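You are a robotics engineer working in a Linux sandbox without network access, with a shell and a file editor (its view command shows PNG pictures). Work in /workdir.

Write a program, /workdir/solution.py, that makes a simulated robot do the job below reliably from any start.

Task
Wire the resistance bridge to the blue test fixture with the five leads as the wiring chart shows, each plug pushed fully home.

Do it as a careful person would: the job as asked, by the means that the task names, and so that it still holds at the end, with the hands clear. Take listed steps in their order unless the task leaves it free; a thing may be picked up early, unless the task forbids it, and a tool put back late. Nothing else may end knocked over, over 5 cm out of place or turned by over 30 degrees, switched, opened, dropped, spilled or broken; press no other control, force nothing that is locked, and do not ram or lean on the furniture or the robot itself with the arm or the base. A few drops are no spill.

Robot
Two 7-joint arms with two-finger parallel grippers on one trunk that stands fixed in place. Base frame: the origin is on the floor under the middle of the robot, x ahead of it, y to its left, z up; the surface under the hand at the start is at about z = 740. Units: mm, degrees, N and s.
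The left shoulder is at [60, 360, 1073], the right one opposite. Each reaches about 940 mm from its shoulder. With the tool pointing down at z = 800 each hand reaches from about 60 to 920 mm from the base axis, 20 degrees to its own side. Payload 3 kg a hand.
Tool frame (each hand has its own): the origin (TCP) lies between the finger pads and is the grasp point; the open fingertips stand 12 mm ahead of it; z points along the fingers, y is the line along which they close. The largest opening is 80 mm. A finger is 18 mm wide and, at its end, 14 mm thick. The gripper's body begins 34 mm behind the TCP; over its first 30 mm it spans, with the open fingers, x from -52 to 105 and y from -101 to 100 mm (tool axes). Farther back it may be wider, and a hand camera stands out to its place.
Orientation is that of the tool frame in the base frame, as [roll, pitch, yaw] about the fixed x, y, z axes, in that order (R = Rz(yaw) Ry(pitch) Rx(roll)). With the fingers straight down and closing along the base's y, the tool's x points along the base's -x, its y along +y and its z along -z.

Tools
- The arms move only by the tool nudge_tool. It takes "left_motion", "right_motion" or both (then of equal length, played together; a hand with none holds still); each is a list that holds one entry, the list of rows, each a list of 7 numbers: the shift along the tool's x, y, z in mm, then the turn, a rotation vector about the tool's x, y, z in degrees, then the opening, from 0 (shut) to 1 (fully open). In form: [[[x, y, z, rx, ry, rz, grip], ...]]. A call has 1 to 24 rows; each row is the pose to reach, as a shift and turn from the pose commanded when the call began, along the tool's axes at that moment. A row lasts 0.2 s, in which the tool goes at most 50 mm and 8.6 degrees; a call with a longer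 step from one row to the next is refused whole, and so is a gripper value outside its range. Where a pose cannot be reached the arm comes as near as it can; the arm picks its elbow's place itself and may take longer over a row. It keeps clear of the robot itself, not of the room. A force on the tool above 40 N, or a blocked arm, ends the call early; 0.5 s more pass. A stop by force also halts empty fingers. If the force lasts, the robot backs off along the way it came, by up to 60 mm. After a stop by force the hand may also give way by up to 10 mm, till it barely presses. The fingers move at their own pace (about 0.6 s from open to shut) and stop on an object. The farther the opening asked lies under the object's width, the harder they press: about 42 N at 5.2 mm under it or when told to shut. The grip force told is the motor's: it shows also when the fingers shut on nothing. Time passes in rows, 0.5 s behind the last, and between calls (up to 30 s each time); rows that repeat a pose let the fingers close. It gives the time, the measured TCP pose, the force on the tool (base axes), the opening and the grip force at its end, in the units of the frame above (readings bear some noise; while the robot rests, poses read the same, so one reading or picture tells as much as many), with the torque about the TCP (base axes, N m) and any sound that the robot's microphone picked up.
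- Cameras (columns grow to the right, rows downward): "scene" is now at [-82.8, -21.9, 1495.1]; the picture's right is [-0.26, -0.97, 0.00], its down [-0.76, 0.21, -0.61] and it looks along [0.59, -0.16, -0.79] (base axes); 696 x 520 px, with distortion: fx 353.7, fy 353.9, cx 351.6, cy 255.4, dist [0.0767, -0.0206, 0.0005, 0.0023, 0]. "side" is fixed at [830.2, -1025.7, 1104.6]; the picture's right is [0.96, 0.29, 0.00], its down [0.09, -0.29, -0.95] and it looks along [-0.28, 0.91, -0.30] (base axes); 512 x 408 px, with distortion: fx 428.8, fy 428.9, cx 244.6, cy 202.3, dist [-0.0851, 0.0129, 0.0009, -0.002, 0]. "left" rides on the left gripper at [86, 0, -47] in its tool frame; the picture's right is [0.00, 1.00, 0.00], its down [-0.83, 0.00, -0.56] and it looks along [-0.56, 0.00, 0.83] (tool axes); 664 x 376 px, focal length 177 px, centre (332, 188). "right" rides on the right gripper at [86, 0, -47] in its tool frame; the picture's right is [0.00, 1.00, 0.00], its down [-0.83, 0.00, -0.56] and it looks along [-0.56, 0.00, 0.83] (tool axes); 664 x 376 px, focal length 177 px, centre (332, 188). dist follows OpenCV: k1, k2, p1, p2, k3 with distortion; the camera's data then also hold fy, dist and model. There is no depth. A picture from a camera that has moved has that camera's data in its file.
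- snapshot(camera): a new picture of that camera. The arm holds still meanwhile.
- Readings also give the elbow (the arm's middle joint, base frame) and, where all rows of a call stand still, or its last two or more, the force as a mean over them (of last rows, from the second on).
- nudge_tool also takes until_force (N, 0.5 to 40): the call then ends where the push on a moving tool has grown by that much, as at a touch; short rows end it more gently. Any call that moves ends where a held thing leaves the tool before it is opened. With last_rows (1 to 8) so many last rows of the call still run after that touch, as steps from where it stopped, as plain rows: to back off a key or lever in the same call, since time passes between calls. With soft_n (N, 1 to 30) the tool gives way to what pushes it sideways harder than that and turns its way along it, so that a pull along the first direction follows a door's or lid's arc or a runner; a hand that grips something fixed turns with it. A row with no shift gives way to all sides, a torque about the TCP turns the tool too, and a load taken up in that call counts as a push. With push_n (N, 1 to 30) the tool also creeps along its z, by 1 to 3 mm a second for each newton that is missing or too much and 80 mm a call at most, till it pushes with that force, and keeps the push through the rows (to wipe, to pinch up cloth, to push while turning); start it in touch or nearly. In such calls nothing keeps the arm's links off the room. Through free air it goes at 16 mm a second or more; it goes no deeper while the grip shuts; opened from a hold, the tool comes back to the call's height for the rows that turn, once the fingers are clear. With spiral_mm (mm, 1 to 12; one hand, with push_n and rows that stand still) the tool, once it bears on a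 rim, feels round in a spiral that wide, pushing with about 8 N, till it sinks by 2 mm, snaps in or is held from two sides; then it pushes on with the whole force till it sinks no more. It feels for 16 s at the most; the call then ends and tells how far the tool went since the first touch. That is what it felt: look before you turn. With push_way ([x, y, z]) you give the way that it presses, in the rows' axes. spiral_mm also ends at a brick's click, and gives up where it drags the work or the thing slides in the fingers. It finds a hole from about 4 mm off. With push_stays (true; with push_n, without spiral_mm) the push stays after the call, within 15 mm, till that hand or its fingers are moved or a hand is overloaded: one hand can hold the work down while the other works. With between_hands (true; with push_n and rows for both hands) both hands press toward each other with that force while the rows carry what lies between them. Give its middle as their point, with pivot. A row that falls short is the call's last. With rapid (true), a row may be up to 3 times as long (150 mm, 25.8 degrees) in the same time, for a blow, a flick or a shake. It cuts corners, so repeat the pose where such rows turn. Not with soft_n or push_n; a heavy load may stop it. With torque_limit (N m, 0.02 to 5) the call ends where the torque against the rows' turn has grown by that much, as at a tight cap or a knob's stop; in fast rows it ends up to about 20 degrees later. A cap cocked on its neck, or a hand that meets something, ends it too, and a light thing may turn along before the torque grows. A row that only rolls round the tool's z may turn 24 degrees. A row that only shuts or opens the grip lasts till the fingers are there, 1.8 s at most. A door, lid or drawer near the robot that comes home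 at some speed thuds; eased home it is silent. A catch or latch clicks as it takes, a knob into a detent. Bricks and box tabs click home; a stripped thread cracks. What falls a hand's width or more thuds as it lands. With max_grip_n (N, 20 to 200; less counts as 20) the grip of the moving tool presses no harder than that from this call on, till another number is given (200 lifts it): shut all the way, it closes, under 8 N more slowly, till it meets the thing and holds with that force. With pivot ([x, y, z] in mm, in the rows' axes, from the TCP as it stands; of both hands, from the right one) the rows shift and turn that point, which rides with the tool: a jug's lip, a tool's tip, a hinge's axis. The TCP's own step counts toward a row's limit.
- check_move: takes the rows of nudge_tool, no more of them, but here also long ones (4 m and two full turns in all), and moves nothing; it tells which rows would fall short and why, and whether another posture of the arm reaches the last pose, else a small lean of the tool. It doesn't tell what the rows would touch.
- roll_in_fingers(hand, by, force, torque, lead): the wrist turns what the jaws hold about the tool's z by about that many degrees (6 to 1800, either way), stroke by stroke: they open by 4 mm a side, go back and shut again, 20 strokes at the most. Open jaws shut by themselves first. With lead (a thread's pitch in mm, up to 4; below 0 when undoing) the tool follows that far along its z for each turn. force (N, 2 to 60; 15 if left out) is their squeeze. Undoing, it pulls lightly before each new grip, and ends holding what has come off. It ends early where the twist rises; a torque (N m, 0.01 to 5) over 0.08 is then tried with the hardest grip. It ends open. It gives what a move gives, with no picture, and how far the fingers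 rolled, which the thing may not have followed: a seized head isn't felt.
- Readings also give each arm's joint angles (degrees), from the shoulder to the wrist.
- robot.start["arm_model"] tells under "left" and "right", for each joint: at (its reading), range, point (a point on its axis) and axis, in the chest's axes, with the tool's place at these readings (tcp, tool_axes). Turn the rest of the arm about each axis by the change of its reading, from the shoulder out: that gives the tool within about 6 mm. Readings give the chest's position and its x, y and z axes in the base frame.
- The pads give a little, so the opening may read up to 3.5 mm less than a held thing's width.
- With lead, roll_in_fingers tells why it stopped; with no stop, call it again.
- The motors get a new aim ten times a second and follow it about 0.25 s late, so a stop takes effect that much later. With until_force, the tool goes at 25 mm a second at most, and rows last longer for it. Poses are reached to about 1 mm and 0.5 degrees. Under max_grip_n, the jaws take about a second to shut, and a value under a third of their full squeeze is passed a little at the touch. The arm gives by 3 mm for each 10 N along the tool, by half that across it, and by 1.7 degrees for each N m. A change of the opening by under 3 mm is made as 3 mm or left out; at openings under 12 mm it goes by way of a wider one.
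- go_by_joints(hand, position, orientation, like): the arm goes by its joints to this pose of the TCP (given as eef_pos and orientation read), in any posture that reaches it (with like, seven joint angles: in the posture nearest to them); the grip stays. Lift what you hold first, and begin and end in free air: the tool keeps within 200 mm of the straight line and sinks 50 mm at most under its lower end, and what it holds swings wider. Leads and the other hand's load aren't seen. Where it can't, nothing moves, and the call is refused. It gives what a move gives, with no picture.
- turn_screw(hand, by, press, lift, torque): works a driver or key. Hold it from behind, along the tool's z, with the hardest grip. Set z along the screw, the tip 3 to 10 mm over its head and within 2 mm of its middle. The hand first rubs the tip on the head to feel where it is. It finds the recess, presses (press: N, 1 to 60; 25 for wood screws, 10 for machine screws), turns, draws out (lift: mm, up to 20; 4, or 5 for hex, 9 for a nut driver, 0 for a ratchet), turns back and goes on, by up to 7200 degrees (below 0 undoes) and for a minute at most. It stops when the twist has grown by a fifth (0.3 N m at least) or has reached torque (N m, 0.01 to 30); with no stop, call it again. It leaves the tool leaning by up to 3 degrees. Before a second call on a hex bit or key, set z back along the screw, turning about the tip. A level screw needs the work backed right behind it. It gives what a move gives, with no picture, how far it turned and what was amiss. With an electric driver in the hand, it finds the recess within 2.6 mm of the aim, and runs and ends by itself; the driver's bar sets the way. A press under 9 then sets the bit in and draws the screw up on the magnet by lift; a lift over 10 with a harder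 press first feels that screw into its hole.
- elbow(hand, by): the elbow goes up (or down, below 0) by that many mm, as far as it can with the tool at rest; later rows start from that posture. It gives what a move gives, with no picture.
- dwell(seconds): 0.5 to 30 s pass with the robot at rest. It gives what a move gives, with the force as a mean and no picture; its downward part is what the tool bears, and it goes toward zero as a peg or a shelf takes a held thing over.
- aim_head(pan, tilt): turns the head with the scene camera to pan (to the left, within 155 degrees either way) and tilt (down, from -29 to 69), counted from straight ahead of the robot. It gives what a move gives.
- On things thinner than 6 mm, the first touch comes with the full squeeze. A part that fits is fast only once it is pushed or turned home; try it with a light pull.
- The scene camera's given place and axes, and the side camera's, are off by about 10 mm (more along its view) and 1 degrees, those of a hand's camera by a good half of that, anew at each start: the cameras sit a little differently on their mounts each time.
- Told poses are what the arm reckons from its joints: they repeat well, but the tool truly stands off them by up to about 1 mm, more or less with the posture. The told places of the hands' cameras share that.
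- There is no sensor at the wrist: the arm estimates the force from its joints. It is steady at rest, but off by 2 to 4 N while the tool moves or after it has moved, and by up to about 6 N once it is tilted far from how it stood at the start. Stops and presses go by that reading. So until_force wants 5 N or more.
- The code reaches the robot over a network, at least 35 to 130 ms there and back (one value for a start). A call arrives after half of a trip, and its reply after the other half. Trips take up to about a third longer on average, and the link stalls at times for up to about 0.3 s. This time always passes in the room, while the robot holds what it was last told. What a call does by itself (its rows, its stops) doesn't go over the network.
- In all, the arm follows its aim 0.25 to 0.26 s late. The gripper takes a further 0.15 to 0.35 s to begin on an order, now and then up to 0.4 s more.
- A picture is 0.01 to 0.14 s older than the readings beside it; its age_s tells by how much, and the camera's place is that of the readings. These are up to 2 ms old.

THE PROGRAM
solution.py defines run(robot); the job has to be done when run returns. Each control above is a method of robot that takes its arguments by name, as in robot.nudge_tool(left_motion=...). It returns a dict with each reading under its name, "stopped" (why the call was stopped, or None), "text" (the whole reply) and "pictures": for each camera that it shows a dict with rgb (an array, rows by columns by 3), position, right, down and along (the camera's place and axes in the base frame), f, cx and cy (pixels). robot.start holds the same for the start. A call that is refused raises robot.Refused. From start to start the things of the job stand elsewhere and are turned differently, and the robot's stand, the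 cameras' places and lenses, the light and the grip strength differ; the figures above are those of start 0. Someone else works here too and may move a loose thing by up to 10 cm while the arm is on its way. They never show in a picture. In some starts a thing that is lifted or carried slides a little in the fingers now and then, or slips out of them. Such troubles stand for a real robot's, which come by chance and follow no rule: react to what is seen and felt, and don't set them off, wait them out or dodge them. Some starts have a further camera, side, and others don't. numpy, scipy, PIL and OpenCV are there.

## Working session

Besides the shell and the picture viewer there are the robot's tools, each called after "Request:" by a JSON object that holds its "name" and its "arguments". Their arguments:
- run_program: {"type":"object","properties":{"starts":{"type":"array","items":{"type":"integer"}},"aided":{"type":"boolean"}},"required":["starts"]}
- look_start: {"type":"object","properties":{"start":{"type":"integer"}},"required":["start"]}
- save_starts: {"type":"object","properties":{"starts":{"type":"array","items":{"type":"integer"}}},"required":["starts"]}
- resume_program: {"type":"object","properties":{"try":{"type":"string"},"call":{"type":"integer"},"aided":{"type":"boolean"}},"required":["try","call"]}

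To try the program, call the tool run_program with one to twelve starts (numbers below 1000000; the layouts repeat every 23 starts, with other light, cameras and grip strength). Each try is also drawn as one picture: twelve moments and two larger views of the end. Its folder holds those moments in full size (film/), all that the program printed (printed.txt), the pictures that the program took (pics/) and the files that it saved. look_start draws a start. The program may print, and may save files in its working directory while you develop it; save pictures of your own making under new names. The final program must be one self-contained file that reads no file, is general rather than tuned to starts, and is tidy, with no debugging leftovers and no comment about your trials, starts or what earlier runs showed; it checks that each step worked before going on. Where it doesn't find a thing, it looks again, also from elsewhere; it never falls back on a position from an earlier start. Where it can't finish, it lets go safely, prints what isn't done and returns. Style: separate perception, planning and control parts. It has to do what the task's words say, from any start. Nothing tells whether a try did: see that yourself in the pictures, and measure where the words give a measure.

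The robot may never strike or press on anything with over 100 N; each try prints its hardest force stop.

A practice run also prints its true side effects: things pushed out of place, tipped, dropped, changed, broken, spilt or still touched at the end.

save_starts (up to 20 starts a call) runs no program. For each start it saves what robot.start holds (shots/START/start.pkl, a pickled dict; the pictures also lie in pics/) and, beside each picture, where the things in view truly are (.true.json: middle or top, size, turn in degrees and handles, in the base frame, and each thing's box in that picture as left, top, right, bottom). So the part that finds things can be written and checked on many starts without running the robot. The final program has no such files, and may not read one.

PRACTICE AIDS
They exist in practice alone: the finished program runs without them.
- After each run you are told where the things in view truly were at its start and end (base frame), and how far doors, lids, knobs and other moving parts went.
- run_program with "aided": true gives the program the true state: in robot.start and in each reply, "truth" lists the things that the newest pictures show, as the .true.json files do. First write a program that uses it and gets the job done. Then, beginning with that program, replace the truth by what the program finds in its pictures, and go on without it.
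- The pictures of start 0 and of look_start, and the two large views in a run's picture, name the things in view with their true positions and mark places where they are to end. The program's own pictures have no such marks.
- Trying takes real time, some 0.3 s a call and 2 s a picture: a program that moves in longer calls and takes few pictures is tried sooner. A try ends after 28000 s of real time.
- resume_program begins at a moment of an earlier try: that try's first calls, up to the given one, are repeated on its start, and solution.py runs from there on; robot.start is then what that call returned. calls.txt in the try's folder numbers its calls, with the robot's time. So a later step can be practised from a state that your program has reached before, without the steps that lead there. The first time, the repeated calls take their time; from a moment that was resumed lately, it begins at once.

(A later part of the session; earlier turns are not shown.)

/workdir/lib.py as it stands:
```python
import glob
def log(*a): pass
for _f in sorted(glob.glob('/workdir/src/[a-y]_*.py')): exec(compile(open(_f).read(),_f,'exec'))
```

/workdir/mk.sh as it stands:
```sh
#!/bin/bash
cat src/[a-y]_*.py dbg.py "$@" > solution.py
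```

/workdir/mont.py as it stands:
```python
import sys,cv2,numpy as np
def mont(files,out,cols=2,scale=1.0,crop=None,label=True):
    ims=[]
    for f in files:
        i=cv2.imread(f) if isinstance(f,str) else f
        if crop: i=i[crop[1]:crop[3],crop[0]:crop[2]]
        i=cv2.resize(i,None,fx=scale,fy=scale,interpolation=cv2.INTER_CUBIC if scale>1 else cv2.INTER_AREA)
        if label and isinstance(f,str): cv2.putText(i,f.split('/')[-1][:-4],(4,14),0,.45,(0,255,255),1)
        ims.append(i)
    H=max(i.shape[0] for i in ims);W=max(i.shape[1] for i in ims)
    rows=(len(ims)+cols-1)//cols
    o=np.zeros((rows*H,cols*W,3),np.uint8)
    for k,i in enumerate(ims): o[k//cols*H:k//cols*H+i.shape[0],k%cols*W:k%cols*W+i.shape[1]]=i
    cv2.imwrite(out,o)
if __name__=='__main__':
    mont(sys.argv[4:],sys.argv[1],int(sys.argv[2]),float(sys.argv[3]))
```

```bash
cd /workdir && cat src/p_hand.py src/q_job.py
```

```text
# =============================================================================
# Control: handling a lead
# =============================================================================

PLUG_WIDTHS = (9.5, 13.8)
TOUCH_FORCE, PULL_FORCE, DRAG_FORCE, FIRM_PUSH, HARD_PUSH = 7.0, 10.0, 14.0, 17.0, 26.0
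ROCKING = (0.0, 2.5, -2.5, 5.0, -5.0, 0.0)
ENTERED = 4.0
BOX_LIFT, BOX_STEP = 13.0, 33.0


class Mishap(Exception):
    """A step didn't work, and may be tried again."""


class Hemmed(Mishap):
    """Another lead keeps the fingers from getting a good hold of the plug."""


class Handler:
    """Carries out the planner's actions.  Each begins and ends at the travelling height."""

    def __init__(self, arm, scout):
        self.arm, self.scout, self.bench = arm, scout, scout.bench
        self.taken = self.rest_force = None
        self.aim = 0.0      # how far to the right of where they are seen the sockets are felt

    def raised(self, pose, height=TRAVEL_HEIGHT):
        return within_reach(pose.at_height(self.bench.table + height))

    def inland(self, pose):
        """The pose, moved in from the front edge of the table."""
        frame = self.bench.frame
        return pose.shifted(max(0.0, -185.0 - frame.local(pose.position)[1]) * frame.inward)

    def rise(self):
        pose = self.arm.pose
        waypoints = [pose.shifted(40 * UP)] if pose.position[2] < self.bench.table + TRAVEL_HEIGHT - 50 else []
        self.arm.go(*waypoints, self.raised(pose, TRAVEL_HEIGHT + 6), step=20.0)

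    def come_down(self, pose, beyond=3.0):
        """Brings the fingertips down to a pose, or on to what they meet before."""
        hover = pose.shifted(16 * UP)
        if not (self.arm.go(self.raised(pose), pose.at_height(self.bench.table + 80), step=30.0)
                and self.arm.go(hover, step=5.0, until_force=DRAG_FORCE)):
            raise Mishap("the way down is blocked")
        self.arm.settle(hover)
        if not self.arm.is_at(hover):
            raise Mishap("the place is out of reach")
        self.arm.go(pose.shifted(-beyond * UP), step=2.0, until_force=TOUCH_FORCE)
        log('    down', self.arm.position - pose.position, self.arm.force, self.arm.reply['stopped'] is not None, self.arm.reading('joint angles'))

    def release(self):
        self.arm.grip(max(self.arm.opening, RELEASE_OPENING))
        self.taken = None
        self.rise()
        self.shed()

    def shed(self):
        """Leaves no cable on the fingers, where it would drag the boxes along."""
        arm = self.arm
        for angle in (55.0, 60.0, 64.0):
            before = self.scout.view()
            arm.grip(arm.FULL_OPENING)
            if not hangs_on_fingers(before, self.scout.view()):
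                arm.go(self.raised(arm.pose, CLEAR_HEIGHT))
                break
            if arm.go(self.raised(replace(arm.pose, lean=0.0), CLEAR_HEIGHT), step=5.0, until_force=PULL_FORCE):
                arm.sway(angle)
                arm.sway(-angle)
            arm.grip(RELEASE_OPENING)
        arm.opening = RELEASE_OPENING

    def take(self, action):
        """Shuts the fingers on a lead."""
        self.arm.opening = action.opening
        self.come_down(action.pose)
        if self.arm.position[2] > action.pose.position[2] + (2.5 if action.kind == INSERT else 8.0):
            raise Hemmed("a finger stands on another lead")
        self.arm.grip(0.0)
        self.taken = self.arm.pose
        log('    took', self.arm.width, self.arm.position - action.pose.position)

    def lift(self):
        """Lifts what has been taken, first drawing it out from under seated plugs; False if it is held fast."""
        under = any(plug.distance(self.taken.position) < 25 for plug in self.bench.seated_plugs(bottom=0))
        free = self.taken.shifted(-35.0 * under * self.bench.frame.inward)
        return (self.arm.go(self.taken.shifted(8 * UP), free.shifted(8 * UP), step=4.0, until_force=DRAG_FORCE)
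                and self.arm.go(free.shifted(40 * UP), self.raised(self.inland(free)),
                                step=5.0, until_force=PULL_FORCE))

    def lay(self, pose):
        """Sets down what the fingers hold."""
        if self.arm.go(self.raised(pose), pose.at_height(self.bench.table + 80), step=20.0):
            self.arm.go(pose.shifted(12 * UP), step=5.0, until_force=DRAG_FORCE)
            self.arm.go(pose, step=3.0, until_force=TOUCH_FORCE)
        self.release()

    def let_go(self):
        """Puts back whatever the fingers still hold, and rises."""
        if self.taken and self.arm.width > 0.5 and self.arm.position[2] > self.taken.position[2] + 10:
            self.rise()
            self.lay(self.inland(self.taken))
        else:
            self.release()

    def shift(self, action):
        self.take(action)
        if self.arm.width < 0.5:
            raise Mishap("the fingers shut on nothing")
        if not (self.lift() and self.arm.go(self.raised(action.end), step=5.0, until_force=PULL_FORCE)):
            log('    shift stopped', self.arm.reply['stopped'], self.arm.force)
            raise Mishap("the lead is caught, or has slipped")
        self.lay(action.end)

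    def rake(self, action):
        self.arm.opening = action.opening
        self.come_down(action.pose)
        if self.arm.position[2] > action.pose.position[2] + 8.0:
            raise Hemmed("the hand stands on another lead")
        end = action.end.at_height(self.arm.position[2] + 0.6)
        free = self.arm.go(end, step=5.0, until_force=DRAG_FORCE)
        log('    raked', self.arm.position - end.position, self.arm.force, self.arm.reply['stopped'])
        self.arm.nudge(3 * unit(action.pose.position - action.end.position) + 3 * UP)
        self.rise()
        if not free:
            raise Mishap("the lead is caught")

    def check_hold(self):
        if not PLUG_WIDTHS[0] < self.arm.width < PLUG_WIDTHS[1]:
            log('    width', self.arm.width, self.arm.reply['stopped'], self.bench.frame.local(self.arm.position))
            raise Mishap("no single plug is between the fingers")

    def at_socket(self, end, hold, depth):
        panel = self.bench.panels[end.box]
        return hold.at_socket(panel, end.index, depth).shifted(self.aim * panel.right)

    def tip_place(self, end, hold):
        """The held plug's tip against the mouth of the socket: to the right, in, and up."""
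        panel = self.bench.panels[end.box]
        mouth = panel.socket(end.index) + self.aim * panel.right
        return panel.local(self.arm.position + self.arm.axes @ hold.tip) - panel.local(mouth)

    def insert(self, action, end):
        """Takes a loose plug to its socket and pushes it home."""
        arm, plug = self.arm, action.plug
        self.take(action)
        self.check_hold()
        taken, shut = self.taken, replace(plug, middle=plug.along(-action.behind), heading=self.taken.heading)
        hold = Hold((shut.along(action.behind + PIN_TIP) - taken.position) @ taken.axes * [1, 0, 1],
                    taken.lean + plug.dip)
        front = self.raised(self.at_socket(end, hold, -45))
        moved = self.lift() and arm.go(replace(front, position=arm.position), front, step=25.0)
        self.check_hold()
        if not moved:
            raise Mishap("the lead is caught")
        view = self.scout.view()
        back = arm.position + arm.axes @ hold.tip - (PIN_TIP - BODY_BACK) * direction(front.heading)
        if held_colour(view, self.bench, arm.pose, back) != end.colour:
            raise Mishap("another plug is between the fingers")
        moved = self.scout.follow(view, end.box, SURE_MATCH)
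        if moved is None or moved > FAR_MOVE:
            self.scout.face_box(end.box)
        arm.go(self.raised(self.at_socket(end, hold, -30)), step=20.0)
        end.at_socket = True
        if not arm.go(self.at_socket(end, hold, -25).shifted(20 * UP), self.at_socket(end, hold, -9),
                      step=5.0, until_force=DRAG_FORCE):
            raise Mishap("the way to the socket is blocked")
        self.check_hold()
        if not any(self.enter(end, hold, offset) for offset in (0.0, 4.0, -4.0)):
            self.withdraw(end)
            raise Mishap("the pin didn't find the socket")
        self.push_home(end, hold)

    def take_seated(self, end, depth, lean):
        """Takes hold of a plug that is this deep in its socket."""
        hold = Hold.usual(lean)
        self.arm.opening = RELEASE_OPENING
        self.come_down(self.at_socket(end, hold, depth), beyond=0.0)
        self.arm.settle(self.at_socket(end, hold, depth), tolerance=0.4)
        self.rest_force, self.arm.snapped = self.arm.force, False
        self.arm.grip(0.0)
        self.check_hold()
        return hold

    def reseat(self, end):
        """Pushes home a plug that has been left in its socket."""
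        hold = self.take_seated(end, HOME_DEPTH - 5, reseat_lean(self.bench, end.box, end.index))
        place = self.bench.panels[end.box].point((end.index - 2) * SOCKET_PITCH, -130, touch_height(INSERT_LEAN))
        self.taken = Pose(place, self.arm.pose.heading, INSERT_LEAN)
        self.push_home(end, hold)

    def step_box_back(self, end):
        """Lifts a box's front by a seated plug and sets it down further back, so that its feet step over a cable."""
        arm, panel = self.arm, self.bench.panels[end.box]
        self.take_seated(end, HOME_DEPTH + 1.5, INSERT_LEAN)
        start = arm.position
        for shift in (BOX_LIFT * UP, BOX_STEP * panel.inward):
            if not arm.go(arm.pose.shifted(shift), step=2.0, until_force=HARD_PUSH):
                break
        arm.go(arm.pose.shifted(-BOX_LIFT * UP - 2.0 * panel.inward), step=2.0)
        log('    step', panel.local(arm.position) - panel.local(start), (arm.force - self.rest_force) @ hand_axes(panel.heading, 0) * [-1, -1, -1], arm.width, arm.reply['stopped'])
        self.bench.panels[end.box] = Panel(panel.middle + (arm.position - start) * [1, 1, 0], panel.heading)
        self.release()

    def withdraw(self, end):
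        """Draws the plug back from the panel, or leaves it in its socket if that holds it."""
        back = self.arm.pose.shifted(-35 * self.bench.panels[end.box].inward)
        if not self.arm.go(back, step=2.0, until_force=TOUCH_FORCE + 2):
            log('    left in', self.arm.position - back.position)
            self.release()

    def enter(self, end, hold, offset):
        """Feels the pin into the socket, aiming this much above it; whether it went in."""
        arm, inward = self.arm, self.bench.panels[end.box].inward
        before = self.at_socket(end, hold, -9).shifted(offset * UP)
        arm.settle(before, tolerance=0.4)
        if not arm.is_at(before):
            raise Mishap("the socket is out of reach")
        self.rest_force, arm.snapped = arm.force, False
        arm.go(before.shifted(23 * inward), step=1.5, until_force=TOUCH_FORCE)
        log('    enter', offset, self.tip_place(end, hold), 'aim %.1f' % self.aim, arm.snapped)
        if self.tip_place(end, hold)[1] < ENTERED + 2 and arm.width > PLUG_WIDTHS[0]:
            arm.nudge(np.zeros(3), rows=4, push_n=11.0, spiral_mm=5.0, push_way=[*map(float, inward @ arm.axes)])
            log('    spiral', self.tip_place(end, hold), str(arm.reply['stopped'])[31:50], arm.snapped)
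        self.check_hold()
        if self.tip_place(end, hold)[1] < ENTERED and not arm.snapped:
            arm.nudge(-10 * inward)
            return False
        return True

    def push_home(self, end, hold):
        """Pushes an entered plug till it snaps in, and lets go of it.

        A plug that slants in the fingers finds its socket too high or too low, and would wedge.
        So the hand first turns about the pin by as much, and then rocks if need be.
        """
        arm, panel, tilt = self.arm, self.bench.panels[end.box], 0.0
        aside, _, rise = self.tip_place(end, hold)
        slant = np.degrees(np.clip(rise, -7, 7) / np.linalg.norm(hold.tip)) if abs(rise) > 0.8 else 0.0
        pivot = panel.socket(end.index) + 4 * panel.inward
        for angle in slant + np.array(ROCKING):
            if not arm.snapped and angle != tilt and self.may_tilt(end, hold, angle - tilt, pivot):
                arm.tilt(angle - tilt, pivot)
                log('      rock %.1f' % angle, self.tip_place(end, hold), '%.1f' % arm.pose.lean, 'SNAP' * arm.snapped)
                tilt = angle
            self.press(end, hold, FIRM_PUSH, HOME_DEPTH + 4)
        self.press(end, hold, HARD_PUSH, HOME_DEPTH + 5)
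        arm.nudge(-0.2 * max((self.rest_force - arm.force) @ panel.inward - 4, 0) * panel.inward)
        if not arm.snapped:
            self.withdraw(end)
            raise Mishap("the plug didn't go home")
        self.aim += 0.5 * np.clip(aside, -2, 2)
        self.release()

    def may_tilt(self, end, hold, angle, pivot):
        """Whether the hand, tilted by so much, would keep off the box till the plug is home."""
        pose, rest = self.arm.pose, max(HOME_DEPTH - self.tip_place(end, hold)[1], 0.0)
        tilted = replace(pose, lean=pose.lean + angle)
        tilted.position = pivot + tilted.axes @ pose.axes.T @ (pose.position - pivot) + rest * direction(pose.heading)
        return angle > 0 or clears([self.bench.boxes()[end.box]], tilted)

    def press(self, end, hold, force, depth):
        """Pushes in short steps till the plug snaps in, or this force or depth is reached."""
        arm, inward = self.arm, self.bench.panels[end.box].inward
        while not arm.snapped and self.tip_place(end, hold)[1] < depth:
            if (self.rest_force - arm.force) @ inward >= force or not arm.nudge(1.2 * inward):
                break
            log('      push', self.tip_place(end, hold)[[1, 0, 2]], (arm.force - self.rest_force) @ hand_axes(heading_of(inward), 0) * [1, 1, -1], '%.1f' % arm.width, '%.1f %.1f' % (arm.pose.heading - heading_of(inward), arm.pose.lean - hold.lean), 'SNAP' * arm.snapped)

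# =============================================================================
# Control: the job
# =============================================================================

PARKED = Pose(np.array([180.0, 650.0, 1100.0]), 0.0, 0.0)
MAX_ROUNDS, MAX_SETBACKS, MAX_RESCUES, PATIENCE = 80, 12, 4, 3
PROUD = 3.4


@dataclass(eq=False)
class End:
    """One end of a lead, the socket that it is for, and how it has gone so far."""
    colour: str
    box: int
    index: int
    plug: Plug = None
    setbacks: float = 0.0
    rescues: int = 0
    tried: list = field(default_factory=list)
    at_socket: bool = False
    hemmed: bool = False

    def __str__(self):
        return f"the {self.colour} lead to socket {self.index + 1} of the {BOX_NAMES[self.box]}"


class Job:
    """Works through the ends of the leads, looking again before each action."""

    def __init__(self, robot):
        self.robot, self.arm = robot, Arm(robot, "right")
        self.scout = Scout(self.arm)
        self.bench = self.handler = self.top = None
        self.ends, self.stepped = [], set()

    def prepare(self):
        Arm(self.robot, "left").go(PARKED)
        self.arm.take_posture()
        self.arm.opening = RELEASE_OPENING
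        self.scout.survey()
        self.bench, self.handler = self.scout.bench, Handler(self.arm, self.scout)
        self.ends = [End(*end) for end in working_order(self.scout.chart())]

    def is_done(self, end):
        return (end.box, end.index) in self.bench.plugged

    def mark_done(self, end):
        self.bench.plugged[end.box, end.index] = end.colour
        end.at_socket = False

    def open_ends(self):
        return [end for end in self.ends if not self.is_done(end)]

    def partner(self, end):
        return next(other for other in self.ends if other.colour == end.colour and other is not end)

    def find_ends(self):
        """Looks over the table and gives each open end its loose plug, the left one to the bridge."""
        self.top, frame = self.scout.overview(), self.bench.frame
        for end in self.ends:
            end.plug = None
        for colour in COLOURS:
            ends = sorted((end for end in self.open_ends() if end.colour == colour and not end.at_socket),
                          key=lambda end: end.box)
            plugs = find_plugs(self.top, colour, 5) if ends else []
            plugs = [plug for plug in plugs if plug.score > PLAIN_PLUG[colour] - 0.1]
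            plugs = sorted(likeliest_ends(self.top, plugs, len(ends)), key=lambda plug: frame.local(plug.middle)[0])
            if len(plugs) == 1 and len(ends) == 2 and frame.local(plugs[0].middle)[0] > 130:
                ends = ends[1:]
            for end, plug in zip(ends, plugs):
                end.plug = plug

    def cable_of(self, end, plug):
        """The way along an end's cable, from its plug, or else from where it is last seen."""
        if plug:
            return trace_cable(self.top, plug)
        other = self.partner(end)
        if self.is_done(other):
            panel = self.bench.panels[other.box]
            place = panel.point((other.index - 2) * SOCKET_PITCH, -25, PLUG_RADIUS)
            return cable_end(self.top, Plug(end.colour, place, panel.heading))
        return other.plug and cable_end(self.top, other.plug)

    def plan(self, end, may_insert):
        """Takes a close look at the end's plug, and finds the next action for it."""
        cable, near, plug = self.cable_of(end, end.plug), None, None
        if end.plug or (cable is not None and self.bench.frame.local(cable[0])[1] > BRINK):
            near, plug = self.scout.close_up(end.colour, end.plug.middle if end.plug else cable[0])
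        cable, limit = self.cable_of(end, plug), 9.0 + 2 * end.setbacks
        log('   plug', plug and (self.bench.frame.local(plug.middle)[:2], int(plug.heading), '%.2f' % plug.score), 'unseen' * (not end.plug))
        if cable is None:
            return None
        top = self.scout.strip(self.top.views + near.views) if near else self.top
        planner = Planner(self.bench, top, end)
        action = planner.best(plug, cable, limit, may_insert)
        if action and action.kind == INSERT:
            action = planner.best(self.scout.measure(near, plug), cable, limit, may_insert)
        return action

    def recover(self, end):
        """Pushes home a plug that has been left in its socket, if it is there."""
        end.at_socket = self.scout.seated(end.box)[end.index] == end.colour
        if end.at_socket:
            log('   reseat')
            self.handler.reseat(end)
            self.mark_done(end)

    def advance(self, end, may_insert=True):
        """One action for an end whose plug lies loose."""
        action, end.hemmed = self.plan(end, may_insert and not end.hemmed), False
        if action is None:
            raise Mishap("there is no way to take it just now")
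        log('  ', action.kind, '%.1f beh %d hd %d lean %d op %d' % (action.cost, action.behind, action.pose.heading, action.pose.lean, action.opening), self.bench.frame.local(action.pose.position)[:2], action.end and (self.bench.frame.local(action.end.position)[:2], int(action.end.heading)))
        end.tried.append(action)
        if action.kind == INSERT:
            self.handler.insert(action, end)
            self.mark_done(end)
        else:
            (self.handler.shift if action.kind == SHIFT else self.handler.rake)(action)
            end.setbacks += 0.5

    def unhook(self, handle):
        """Steps a box back over a cable, with a seated plug for a handle."""
        self.scout.face_box(handle.box)
        self.handler.step_box_back(handle)
        self.stepped.add(handle.box)
        self.scout.face_box(handle.box)

    def next_step(self, hopeful):
        """The end to work on next, and what to call for it.

        A lead that is hooked under a box waits till a seated plug can serve to lift the box.  An end
        that gives trouble lets the others go first, and a plug about to be boxed in is first moved.
        """
        for end in hopeful:
            if end.at_socket:
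                return end, self.recover
        self.find_ends()
        hooks = {end.colour: hooked_behind(self.bench, end.plug) for end in hopeful
                 if end.plug and hooked_behind(self.bench, end.plug)}
        hooks = {colour: hook for colour, hook in hooks.items() if hook[0] not in self.stepped}
        for (box, side), handle in itertools.product(hooks.values(), self.ends):
            if (handle.box == box and self.is_done(handle) and side * (handle.index - 2) >= 0
                    and handle.setbacks < MAX_SETBACKS):
                log('unhook', hooks)
                return handle, self.unhook
        end = min(hopeful, key=lambda end: (end.colour in hooks, end.setbacks // PATIENCE))
        for other in hopeful:
            if (other is not end and other.plug and other.colour not in hooks and other.rescues < MAX_RESCUES
                    and would_box_in(self.bench, end.box, end.index, other.plug.middle)):
                log('rescue before', end)
                return other, self.rescue
        return end, self.advance

    def rescue(self, end):
        end.rescues += 1
        self.advance(end, may_insert=False)

    def attempt(self, end, step):
        log(end, 't=%.0f' % self.arm.reply['time_s'])
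        try:
            step(end)
        except (Mishap, self.robot.Refused) as mishap:
            print(f"Setback with {end}: {mishap}")
            log('   MISHAP', mishap)
            self.handler.let_go()
            end.hemmed = isinstance(mishap, Hemmed)
            end.setbacks += 1
            if not end.hemmed:
                self.scout.find_boxes()

    def inspect(self):
        """Looks at both panels, and reopens the ends whose plugs have come out or stand proud."""
        for box in (FIXTURE, BRIDGE):
            colours, protrusions = self.scout.seated(box), self.scout.protrusions(box)
            log('inspect', box, colours)
            for end in (end for end in self.ends if end.box == box):
                if colours[end.index] is None:
                    del self.bench.plugged[box, end.index]
                elif protrusions[end.index] > PROUD:
                    del self.bench.plugged[box, end.index]
                    end.at_socket, end.setbacks = True, max(end.setbacks, MAX_SETBACKS - 2)

    def work(self):
        self.prepare()
        for _ in range(MAX_ROUNDS):
            if not self.open_ends():
                self.inspect()
            hopeful = [end for end in self.open_ends() if end.setbacks < MAX_SETBACKS]
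            if not hopeful:
                break
            self.attempt(*self.next_step(hopeful))

    def leave(self):
        """Lets go, and takes the hand up out of the way."""
        if self.handler:
            self.handler.let_go()
            self.arm.go(Pose(self.bench.frame.point(130, -220, 300), unwound(self.bench.frame.heading), 0.0))


def run(robot):
    job = Job(robot)
    try:
        job.work()
    except Exception as reason:     # whatever ends the work, the hand has to let go
        print(f"Not done: {reason}")
    job.leave()
    for end in job.open_ends():
        print(f"Not done: {end}")
```

View /workdir/runs/030_start216/film.png

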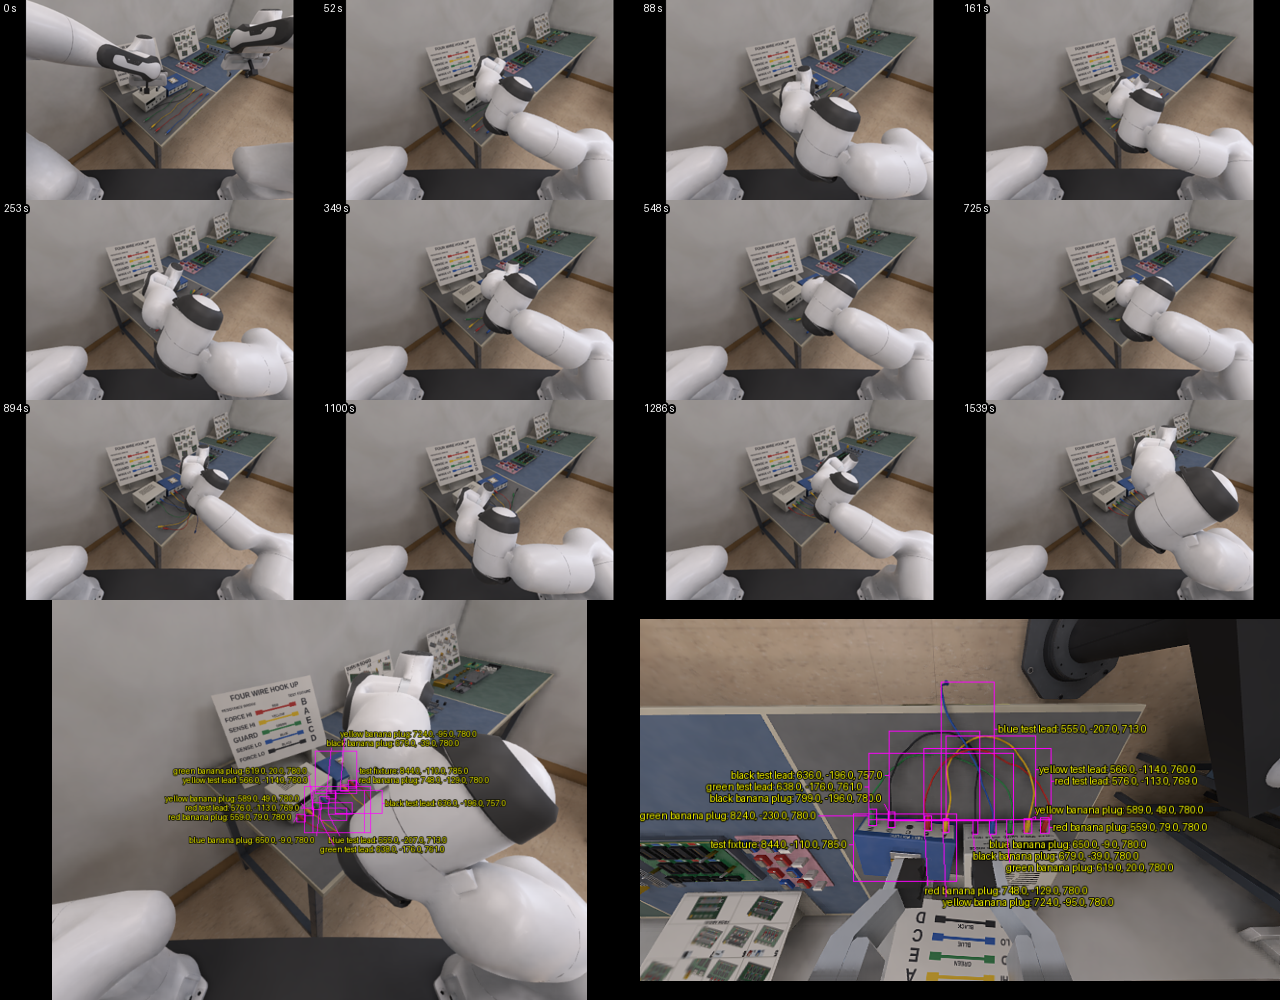

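```bash
cd /workdir && cat t52.py; cat res2.py e13.py; cat src/c_leads.py
```

```text
from tl import *
import json
run='runs/'+sys.argv[1]
def load(n):
    j=json.load(open(f'{run}/pics/{n}_right.json')); j['rgb']=cv2.imread(f'{run}/pics/{n}_right.png')[...,::-1]; return j
names=sorted(f.split('/')[-1][:-10] for f in glob.glob(run+'/pics/*_right.png'))
names.sort(key=int)
V=[View(load(n),Mount(),24.) for n in names[1:]]; names=names[1:]
for k,v in enumerate(V):
    P=find_panels(v,740.)
    if len(P)==2 and k>0: P=sorted(P,key=lambda p:blueness(v,p)); break
m=Mount()
for _ in range(3): m,P,_m=calibrate(V[k:k+6],P,m)
for v in V: v.set_mount(m)
b=Bench(P[0],P,mat_colour(V[k+2],P[0]))
L=[b.frame.local(v.position) for v in V]

starts=[i for i in range(len(V)-3) if abs(L[i][0]-L[i+3][0])>440 and all(abs(L[i+j][2]-185)<25 and abs(L[i+j][0]-L[i+min(j+1,3)][0])<230 for j in range(4))]
print([(n,names[i]) for n,i in enumerate(starts)])
pickle.dump((m.turn,m.shift,[(p.middle,p.heading) for p in P],b.white,k,names,starts),open('t52.pkl','wb'))
ims=[]
for i in [starts[int(a)] for a in sys.argv[2:]]:
    top=TopView(V[i:i+4],b,(-200,-290),(440,70),1.25)
    rgb=np.zeros(top.places.shape,np.float32); near=np.full(top.seen.shape,np.inf)
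    for v in V[i:i+4]:
        d=np.where(behind_hand(v,top.places),np.inf,np.linalg.norm(top.places-v.position,axis=-1))
        rgb=np.where((d<near)[...,None],np.nan_to_num(v.sample(v.rgb,top.places)),rgb); near=np.minimum(near,d)
    im=rgb[::-1,:,::-1].astype(np.uint8).copy(); cv2.putText(im,names[i],(5,280),0,.6,(255,255,255),1); ims.append(im)
while len(ims)%3: ims.append(0*ims[0])
if ims: cv2.imwrite('v/a.png',np.vstack([np.hstack(ims[i:i+3]) for i in range(0,len(ims),3)]))
def resume2(run,pk,missing,panels=None):
    def prepare(self):
        import json
        t,s,P,w,k,names,starts=pickle.load(open('/workdir/'+pk,'rb')); sc=self.scout; sc.mount=Mount(t,s); P=[Panel(*p) for p in P]
        def load(n):
            j=json.load(open(f'/workdir/runs/{run}/pics/{n}_right.json')); j['rgb']=cv2.imread(f'/workdir/runs/{run}/pics/{n}_right.png')[...,::-1]; return View(j,sc.mount,24.)
        sc.faces=[Face(load(names[k+4+i]),P[i],LABEL_HEIGHTS[i]) for i in (0,1)]
        self.ends=[End(*e) for e in working_order(dict(red=(0,1),yellow=(1,0),green=(2,4),blue=(3,2),black=(4,3)))]
        sc.bench=self.bench=Bench(P[0],list(P),w,{(e.box,e.index):e.colour for e in self.ends if (e.box,e.index) not in missing})
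        for n,p in (panels or {}).items(): self.bench.panels[n]=p
        self.handler=Handler(self.arm,sc); self.arm.opening=RELEASE_OPENING; self.stepped={0}
        pickle.dump((t,s,[(p.middle,p.heading) for p in P],w,0),open('cal.pkl','wb'))
        sc.find_boxes()
    Job.prepare=prepare
resume2('027_start201','t52_201.pkl',[(1,4),(1,3),(0,0)],{0:Panel(np.array([598,10,780.3])+12.5*direction(39.5),39.5)})

# =============================================================================
# Perception: leads and plugs
# =============================================================================

def ramp(values, low, high):
    return np.clip((values - low) / (high - low), 0.0, 1.0)


def colour_shares(rgb):
    """How much each pixel of a white-balanced image looks like each bright lead."""
    red, green, blue = np.moveaxis(rgb / (rgb.max(axis=-1, keepdims=True) + 6.0), -1, 0)
    return {"red": ramp(red - np.maximum(green, blue), 0.2, 0.45),
            "yellow": ramp(np.minimum(red, green) - blue, 0.24, 0.44),
            "green": ramp(green - np.maximum(red, blue), 0.08, 0.24),
            "blue": ramp(blue - red, 0.32, 0.5)}


def behind_hand(view, points):
    """Whether points are out of the picture or may be hidden by the fingers."""
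    column, row = np.moveaxis(view.project(points) - view.centre, -1, 0)
    reach = (view.opening / 2 + 14) * 1.8 + 20 + 1.1 * (row - 42)
    return (row > 140) | (row < -186) | (np.abs(column) > 330) | ((row > 42) & (np.abs(column) < reach))


class TopView:
    """A patch of the table seen from straight above, pieced together from views."""

    def __init__(self, views, bench, low, high, step):
        self.views, self.frame, self.low, self.step = views, bench.frame, np.array(low, float), step
        self.eye = views[0].position if len(views) == 1 else None
        right, inward = np.meshgrid(*(np.arange(a, b, step) for a, b in zip(low, high)))
        self.places = self.frame.point(right[..., None], inward[..., None], PLUG_RADIUS - 1.0)
        nearest = np.full(right.shape, np.inf)
        self.shares = {name: np.zeros(right.shape, np.float32) for name in COLOURS + ("pin",)}
        for view in views:
            hidden = behind_hand(view, self.places)
            for block in bench.boxes() + bench.seated_plugs():
                hidden |= Block(block.frame, np.subtract(block.low, 2), np.add(block.high, 2)).hides(
                    view.position, self.places)
            distance = np.where(hidden, np.inf, np.linalg.norm(self.places - view.position, axis=-1))
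            rgb = np.nan_to_num(view.sample(view.rgb, self.places)) / bench.white.astype(np.float32)
            for name, share in self.classify(rgb, hidden).items():
                np.copyto(self.shares[name], share, where=distance < nearest, casting="unsafe")
            nearest = np.minimum(nearest, distance)
        self.seen = np.isfinite(nearest)

    def disc(self, width):
        size = 2 * int(width / self.step / 2) + 1
        return cv2.getStructuringElement(cv2.MORPH_ELLIPSE, (size, size))

    def classify(self, rgb, hidden):
        rgb = cv2.GaussianBlur(rgb, (0, 0), 0.6 / self.step) + 1.0
        shares = colour_shares(rgb)
        lightest, darkest = rgb.max(axis=-1), rgb.min(axis=-1)
        other = hidden | (sum(shares.values()) > 0.3)
        mat = np.where(other, np.median(lightest[~other]), lightest)
        ground = cv2.medianBlur(np.clip(mat, 1, 255).astype(np.uint8), 2 * int(25 / self.step) + 1)
        shares["black"] = np.clip(np.log(ground / lightest) / 0.35, -0.2, 2.0)
        light, long = np.clip(np.log(darkest / ground) / 0.5, -0.4, 1.5), np.ones((1, int(35 / self.step)), np.uint8)
        edges = np.maximum(*(cv2.morphologyEx(light, cv2.MORPH_OPEN, line) for line in (long, long.T)))
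        shares["pin"] = light - np.maximum(edges, 0)
        return shares

    def pixels(self, points):
        """Where points show.  With a single view, their height counts."""
        if self.eye is not None:
            rays = points - self.eye
            points = self.eye + rays * (self.places[0, 0, 2] - self.eye[2]) / rays[..., 2:]
        return (self.frame.local(points)[..., :2] - self.low) / self.step

    def value(self, image, points):
        column, row = np.moveaxis(self.pixels(points), -1, 0)
        return ndimage.map_coordinates(image, [row, column], order=1)

    def pin_mask(self):
        share = self.shares["pin"]
        return (cv2.morphologyEx(share, cv2.MORPH_TOPHAT, self.disc(8)) > 0.4) & (share > 0.15)

    def lead_mask(self, colour):
        """Where a lead of this colour shows.  Black must stand out from shadows."""
        share = self.shares[colour]
        if colour == "black":
            share = cv2.morphologyEx(share, cv2.MORPH_TOPHAT, self.disc(17))
        return cv2.morphologyEx((share > 0.6).astype(np.uint8), cv2.MORPH_OPEN, self.disc(2.5)) > 0


# What tells a plug from above.  Each cue is a strip that has to stand out against one or two
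# others; a strip is (back, front, from, to) along and across the plug.
PLUG_CUES = (
    ("lead", (-16, 9, 3.5, 6), [(-16, 9, 8, 10)]),
    ("lead", (-16, 9, -6, -3.5), [(-16, 9, -10, -8)]),
    ("lead", (5, 9, -5, 5), [(12, 16, -5, 5)]),
    ("lead", (-16.5, -12, -6, 6), [(-29, -23, 5, 7), (-29, -23, -7, -5)]),
    ("lead", (-40, -22, -1, 1), [(-40, -26, 5, 7), (-40, -26, -7, -5)]),
    ("pin", (12.5, 26, -0.8, 0.8), [(12.5, 26, 3.5, 5.5), (12.5, 26, -5.5, -3.5)]),
)


def plug_scores(top, colour, middles, headings, dips=0.0):
    """How much it looks as if a plug lay at each of these poses, from 0 to 1."""
    dips = np.radians(dips + 0.0 * headings)[:, None]
    axes = np.cos(dips) * direction(headings) - np.sin(dips) * UP
    sides = np.cross(axes, -UP if top.eye is None else middles - top.eye)
    origins = top.pixels(middles)
    lengthwise, crosswise = (top.pixels(middles + way / np.linalg.norm(way, axis=1, keepdims=True)) - origins
                             for way in (axes, sides))
    maps = np.stack([origins, lengthwise, crosswise], axis=-1).transpose(1, 0, 2).astype(np.float32)

    def mean(image, strip):
        along, across = np.meshgrid(np.linspace(*strip[:2], 5), np.linspace(*strip[2:], 4))
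        columns, rows = maps @ np.array([np.ones(along.size), along.ravel(), across.ravel()], np.float32)
        return cv2.remap(image, columns, rows, cv2.INTER_LINEAR).mean(axis=1)

    logs = []
    for kind, strip, others in PLUG_CUES:
        image = top.shares[colour if kind == "lead" else kind]
        contrasts = [mean(image, strip) - mean(image, other) for other in others]
        contrast = np.min(contrasts, axis=0)
        if kind == "lead":
            contrast = (contrast + np.mean(contrasts, axis=0)) / 2
        logs.append(np.log(0.04 + np.tanh(1.3 * np.maximum(contrast, 0))))
    return np.exp(np.mean(logs, axis=0))


def refine_plug(tops, plug):
    """The best pose near that of the plug, with its score.  Two views also give its height and dip."""
    near, lifts = range(-3, 4), range(-3, 4) if len(tops) > 1 else [0]
    grid = np.array(list(itertools.product((-2, 0, 2), near, near, lifts, lifts)), float)
    for size in (1.0, 1.0, 0.5, 0.3, 0.15):
        steps = size * grid * [1.5, 0.7, 2.0, 1.0, 3.5]
        middles = plug.along(steps[:, :1]) + steps[:, 1:2] * direction(plug.heading + 90) + steps[:, 3:4] * UP
        headings, dips = plug.heading + steps[:, 2], plug.dip + steps[:, 4]
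        scores = np.mean([plug_scores(top, plug.colour, middles, headings, dips) for top in tops], axis=0)
        best = np.argmax(scores)
        plug = Plug(plug.colour, middles[best], wrap(headings[best]), float(scores[best]), dips[best])
    return plug


def resting(plug, table):
    """A plug's pose from two views, brought in line with how a plug can lie.

    Its shadow and its drooping cable make the back of a plug look low, most of all a black one.
    """
    bias, doubt = (6.0, 3.5) if plug.colour == "black" else (1.8, 2.2)
    dip = plug.dip + bias if abs(plug.dip + bias) > doubt else 0.0
    height = table + PLUG_RADIUS + (BODY_FRONT if dip > 0 else BODY_BACK) * np.sin(np.radians(dip))
    on_cable = plug.middle[2] > height + 2.8
    return replace(plug, middle=plug.middle if on_cable else np.append(plug.middle[:2], height), dip=dip)


def guesses_by_body(top, colour, count):
    """Coarse matches for a plug, searched wherever its colour is thick."""
    stride = max(1, round(2.0 / top.step))
    body = cv2.GaussianBlur(top.shares[colour], (0, 0), 4.0 / top.step)[::stride, ::stride]
    seeds = top.places[::stride, ::stride][body > (0.3 if colour == "black" else 0.6)][:30000] + UP
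    if len(seeds) == 0:
        return
    headings = np.arange(0.0, 360.0, 10.0)
    scores = np.array([plug_scores(top, colour, seeds, np.full(len(seeds), heading)) for heading in headings])
    best = scores.max(axis=0)
    for _ in range(count):
        peak = np.argmax(best)
        if best[peak] > 0.1:
            yield Plug(colour, seeds[peak], headings[np.argmax(scores[:, peak])])
        best[np.linalg.norm(seeds - seeds[peak], axis=1) < 25] = 0


def guesses_by_pin(top, colour):
    """A plug at either end of each bright streak that could be a pin."""
    _, labels = cv2.connectedComponents(top.pin_mask().astype(np.uint8))
    for label in np.nonzero(np.bincount(labels.ravel())[1:] * top.step ** 2 > 18)[0] + 1:
        places = top.places[labels == label]
        middle = places.mean(axis=0)
        axis = np.linalg.svd(places - middle, full_matrices=False)[2][0]
        if 8 < np.ptp(places @ axis) < 24:
            for way in (axis, -axis):
                yield Plug(colour, middle - (PIN_TIP + BODY_FRONT) / 2 * way + UP, heading_of(way))


def find_plugs(top, colour, count):
    """The best few matches for a loose plug of this colour, best first."""
    guesses = itertools.chain(guesses_by_body(top, colour, count + 3), guesses_by_pin(top, colour))
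    plugs = []
    for plug in sorted((refine_plug([top], guess) for guess in guesses), key=lambda plug: -plug.score):
        if all(np.linalg.norm(plug.middle - better.middle) > 18 for better in plugs):
            plugs.append(plug)
    return plugs[:count]


def trace_cable(top, plug, length=420.0, stride=10.0):
    """Points along the cable, from the plug's end on."""
    share = cv2.GaussianBlur(top.lead_mask(plug.colour).astype(np.float32), (0, 0), 1.5 / top.step)
    bends = np.arange(-24.0, 24.1, 3.0)
    paths = plug.along(PLUG_END)[None, None]
    headings, scores = np.array([plug.heading + 180.0]), np.zeros(1)
    for _ in range(int(length / stride)):
        turns = (headings[:, None] + bends).ravel()
        parents = np.repeat(np.arange(len(paths)), len(bends))
        steps = stride * direction(turns)
        probes = paths[parents, -1][:, None] + steps[:, None] * np.array([0.33, 0.67, 1.0])[:, None]
        gains = scores[parents] + top.value(share, probes).mean(axis=1) - np.tile((bends / 35) ** 2, len(paths))
        order = np.argsort(-gains)
        cells = np.round(np.column_stack([probes[order, -1, :2] / 1.5, turns[order] / 8]))
        keep = order[np.sort(np.unique(cells, axis=0, return_index=True)[1])[:120]]
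        paths = np.concatenate([paths[parents[keep]], probes[keep, -1:]], axis=1)
        headings, scores = turns[keep], gains[keep]
    return paths[0]


def shows_at(top, colour, places):
    return top.value(cv2.dilate(top.lead_mask(colour).astype(np.float32), top.disc(5)), places) > 0.5


def cable_end(top, other):
    """Follows a cable from its other plug to where it is last seen, and gives the way back from there."""
    path = trace_cable(top, other, 480.0)
    runs = np.nonzero(np.convolve(shows_at(top, other.colour, path), np.ones(3), "valid") == 3)[0]
    return path[:runs[-1] + 3][::-1] if len(runs) else None


def lead_bulk(top):
    """Where each lead lies: 1 for its cable and 4 for a plug."""
    def graded(mask):
        _, labels, stats, _ = cv2.connectedComponentsWithStats(cv2.morphologyEx(mask, cv2.MORPH_OPEN, top.disc(9)))
        plugs = (labels > 0) & (stats[labels, cv2.CC_STAT_AREA] * top.step ** 2 > 150)
        return (mask + 3 * plugs).astype(np.float32)

    bulk = {name: graded(top.lead_mask(name).astype(np.uint8)) for name in COLOURS[:4]}
    casters = np.sqrt(sum(bulk.values())) + 2.0 * top.pin_mask() + 6.0 * ~top.seen
    shadow = cv2.GaussianBlur(casters.astype(np.float32), (0, 0), 4.5 / top.step)
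    dark = cv2.morphologyEx(top.shares["black"] - 1.3 * shadow, cv2.MORPH_TOPHAT, top.disc(31))
    dark = ((dark > 0.85) & (top.shares["black"] > 1.0) & (shadow < 1.0)).astype(np.uint8)
    dark &= cv2.erode(top.seen.astype(np.uint8), top.disc(56))
    dark = cv2.morphologyEx(dark, cv2.MORPH_CLOSE, top.disc(8)) | (top.lead_mask("black") & (shadow < 0.05))
    bulk["black"] = graded(cv2.morphologyEx(dark, cv2.MORPH_OPEN, top.disc(2.5)))
    return bulk


def lead_clutter(top, colour):
    """What the leads of other colours put in the way of the fingers."""
    bulk, pins = lead_bulk(top), top.pin_mask()
    clutter = np.max([bulk[name] for name in COLOURS if name != colour], axis=0)
    _, labels = cv2.connectedComponents(pins.astype(np.uint8))
    touching = np.isin(labels, labels[cv2.dilate(clutter, top.disc(9)) > 1])
    return np.maximum(clutter, 2 * (pins & touching & (cv2.dilate(clutter, top.disc(46)) > 1)), dtype=np.float32)


def bright_colour(rgb):
    """The bright colour that most of these white-balanced pixels have, or None."""
    shares = {name: share.mean() for name, share in colour_shares(np.nan_to_num(rgb)).items()}
    return max(shares, key=shares.get) if max(shares.values()) > 0.45 else None


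def seated_colour(view, bench, box, index):
    """The colour of the plug in a socket, or None, from a picture of the panel from in front and above."""
    panel, right = bench.panels[box], (index - 2) * SOCKET_PITCH
    body = view.sample(view.rgb, panel.point(right + np.arange(-3.0, 3.1)[None, :, None],
                                             np.arange(-26.0, -14.0)[:, None, None], SOCKET_HEIGHT))
    paper = median_colour(view, panel.point(np.arange(-100.0, 100.0)[None, :, None], 0.0, 48.0))
    return bright_colour(body / bench.white) or ("black" if np.median(body) < 0.5 * paper.mean() else None)


def seated_length(view, panel, index):
    """How far a plug's body stands out of its socket, from a picture taken from above."""
    right, eye = (index - 2) * SOCKET_PITCH, panel.local(view.position)
    widening = np.hypot(1.0, (eye[0] - right) / (eye[2] - SOCKET_HEIGHT))
    lengths, shares = np.arange(20.0, 52.0, 0.5), []

    def strip(offset):
        rights = right + widening * (offset + np.array([-0.5, 0.0, 0.5]))
        places = panel.point(rights[None, :, None], -lengths[:, None, None], SOCKET_HEIGHT)
        return view.sample(view.rgb, places).mean(axis=1)

    for side in (-1, 1):
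        flank, ground = strip(5.0 * side), strip(10.0 * side)
        body = flank[:8].mean(axis=0) - ground
        shares.append(np.clip(((flank - ground) * body).sum(axis=1) / ((body ** 2).sum(axis=1) + 1), 0, 1))
    return lengths[np.argmax(np.cumsum(np.min(shares, axis=0) - 0.6))]


def held_colour(view, bench, hand, back):
    """The colour of the plug between the fingers, given the place of its body's back."""
    steps = np.arange(-3.0, 3.1, 0.5)
    places = back + steps[None, :, None] * hand.axes[:, 1] + steps[:, None, None] * UP
    return bright_colour(view.sample(view.rgb, places) / bench.white) or "black"


def hangs_on_fingers(before, after):
    """Whether anything beyond the fingertips has moved while the fingers opened between two pictures."""
    column, row = before.centre.astype(int)
    old, new = (cv2.GaussianBlur(view.rgb, (0, 0), 1.0)[row - 60:row + 34, column - 130:column + 130]
                for view in (before, after))
    near = np.ones((5, 5), np.uint8)
    change = np.maximum(new - cv2.dilate(old, near), cv2.erode(old, near) - new).max(axis=-1)
    log('    hangs', (change > 0.2 * np.median(old)).sum())
    return (change > 0.2 * np.median(old)).sum() > 60


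def likeliest_ends(top, plugs, count):
    """Of several matches for a plug, those that look best and have a long cable behind them."""
    def merit(plug):
        mask = cv2.dilate(top.lead_mask(plug.colour).astype(np.float32), top.disc(3))
        return plug.score + 0.3 * top.value(mask, trace_cable(top, plug, 150.0)).mean()
    return sorted(plugs, key=merit, reverse=True)[:count]
```

```bash
cd /workdir && cat tl.py | head -30; ./mk.sh dbg2.py >/dev/null; python t52.py 030_start216 0 1 2 3 4 5 6 7 8 9 10 11 ; cp t52.pkl t52_216.pkl
```

```text
from lib import *
from views import *
from mont import mont
import pickle,sys,time
np.set_printoptions(precision=1,suppress=True,linewidth=200)
cal=pickle.load(open('cal.pkl','rb'))
def setup(n):
    S=views(n); m=Mount(*cal[n][:2]); P=[Panel(*p) for p in cal[n][2]]; b=Bench(P[0],P)
    v=View(S['over']['pic'],m)
    G=P[0].point(np.arange(-150,400,5.)[None,:,None],np.arange(-250,-60,5.)[:,None,None],0)
    mat=np.nanmedian(v.sample(v.rgb,G).reshape(-1,3),axis=0); b.white=mat/mat.mean()
    return S,m,b
BGR=dict(red=(0,0,255),yellow=(0,220,255),green=(0,200,0),blue=(255,80,0),black=(160,160,160),pin=(255,255,255))
def draw(top,plugs=(),paths=()):
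    im=sum(top.lead_mask(c)[...,None]*np.array(BGR[c])*.8 for c in COLOURS)+(~top.seen)[...,None]*np.array([50,0,50])
    im=np.clip(im,0,255).astype(np.uint8)
    for p in plugs:
        a,b=top.pixels(p.along(-17.5)),top.pixels(p.along(28.5)); cv2.line(im,tuple(np.round(a).astype(int)),tuple(np.round(b).astype(int)),(255,0,255),1)
    for p in paths:
        for q in top.pixels(p): cv2.circle(im,tuple(np.round(q).astype(int)),1,(255,255,255),-1)
    return im[::-1].copy()
import glob
def pics(run):
    out=[]
    with open(run+'/pics.pkl','rb') as f:
        while True:
            try: p=pickle.load(f)
            except EOFError: return out
            p['pic']['rgb']=cv2.imdecode(p['pic']['rgb'],cv2.IMREAD_UNCHANGED); out.append(p)
def setup2(run):
[(0, '027'), (1, '070'), (2, '092'), (3, '231'), (4, '268'), (5, '300'), (6, '329'), (7, '376'), (8, '413'), (9, '465'), (10, '509'), (11, '538'), (12, '595'), (13, '636'), (14, '655'), (15, '674'), (16, '694'), (17, '724'), (18, '753'), (19, '803'), (20, '845'), (21, '887'), (22, '934'), (23, '954'), (24, '974'), (25, '992'), (26, '1011'), (27, '1031'), (28, '1050'), (29, '1069'), (30, '1087')]
```

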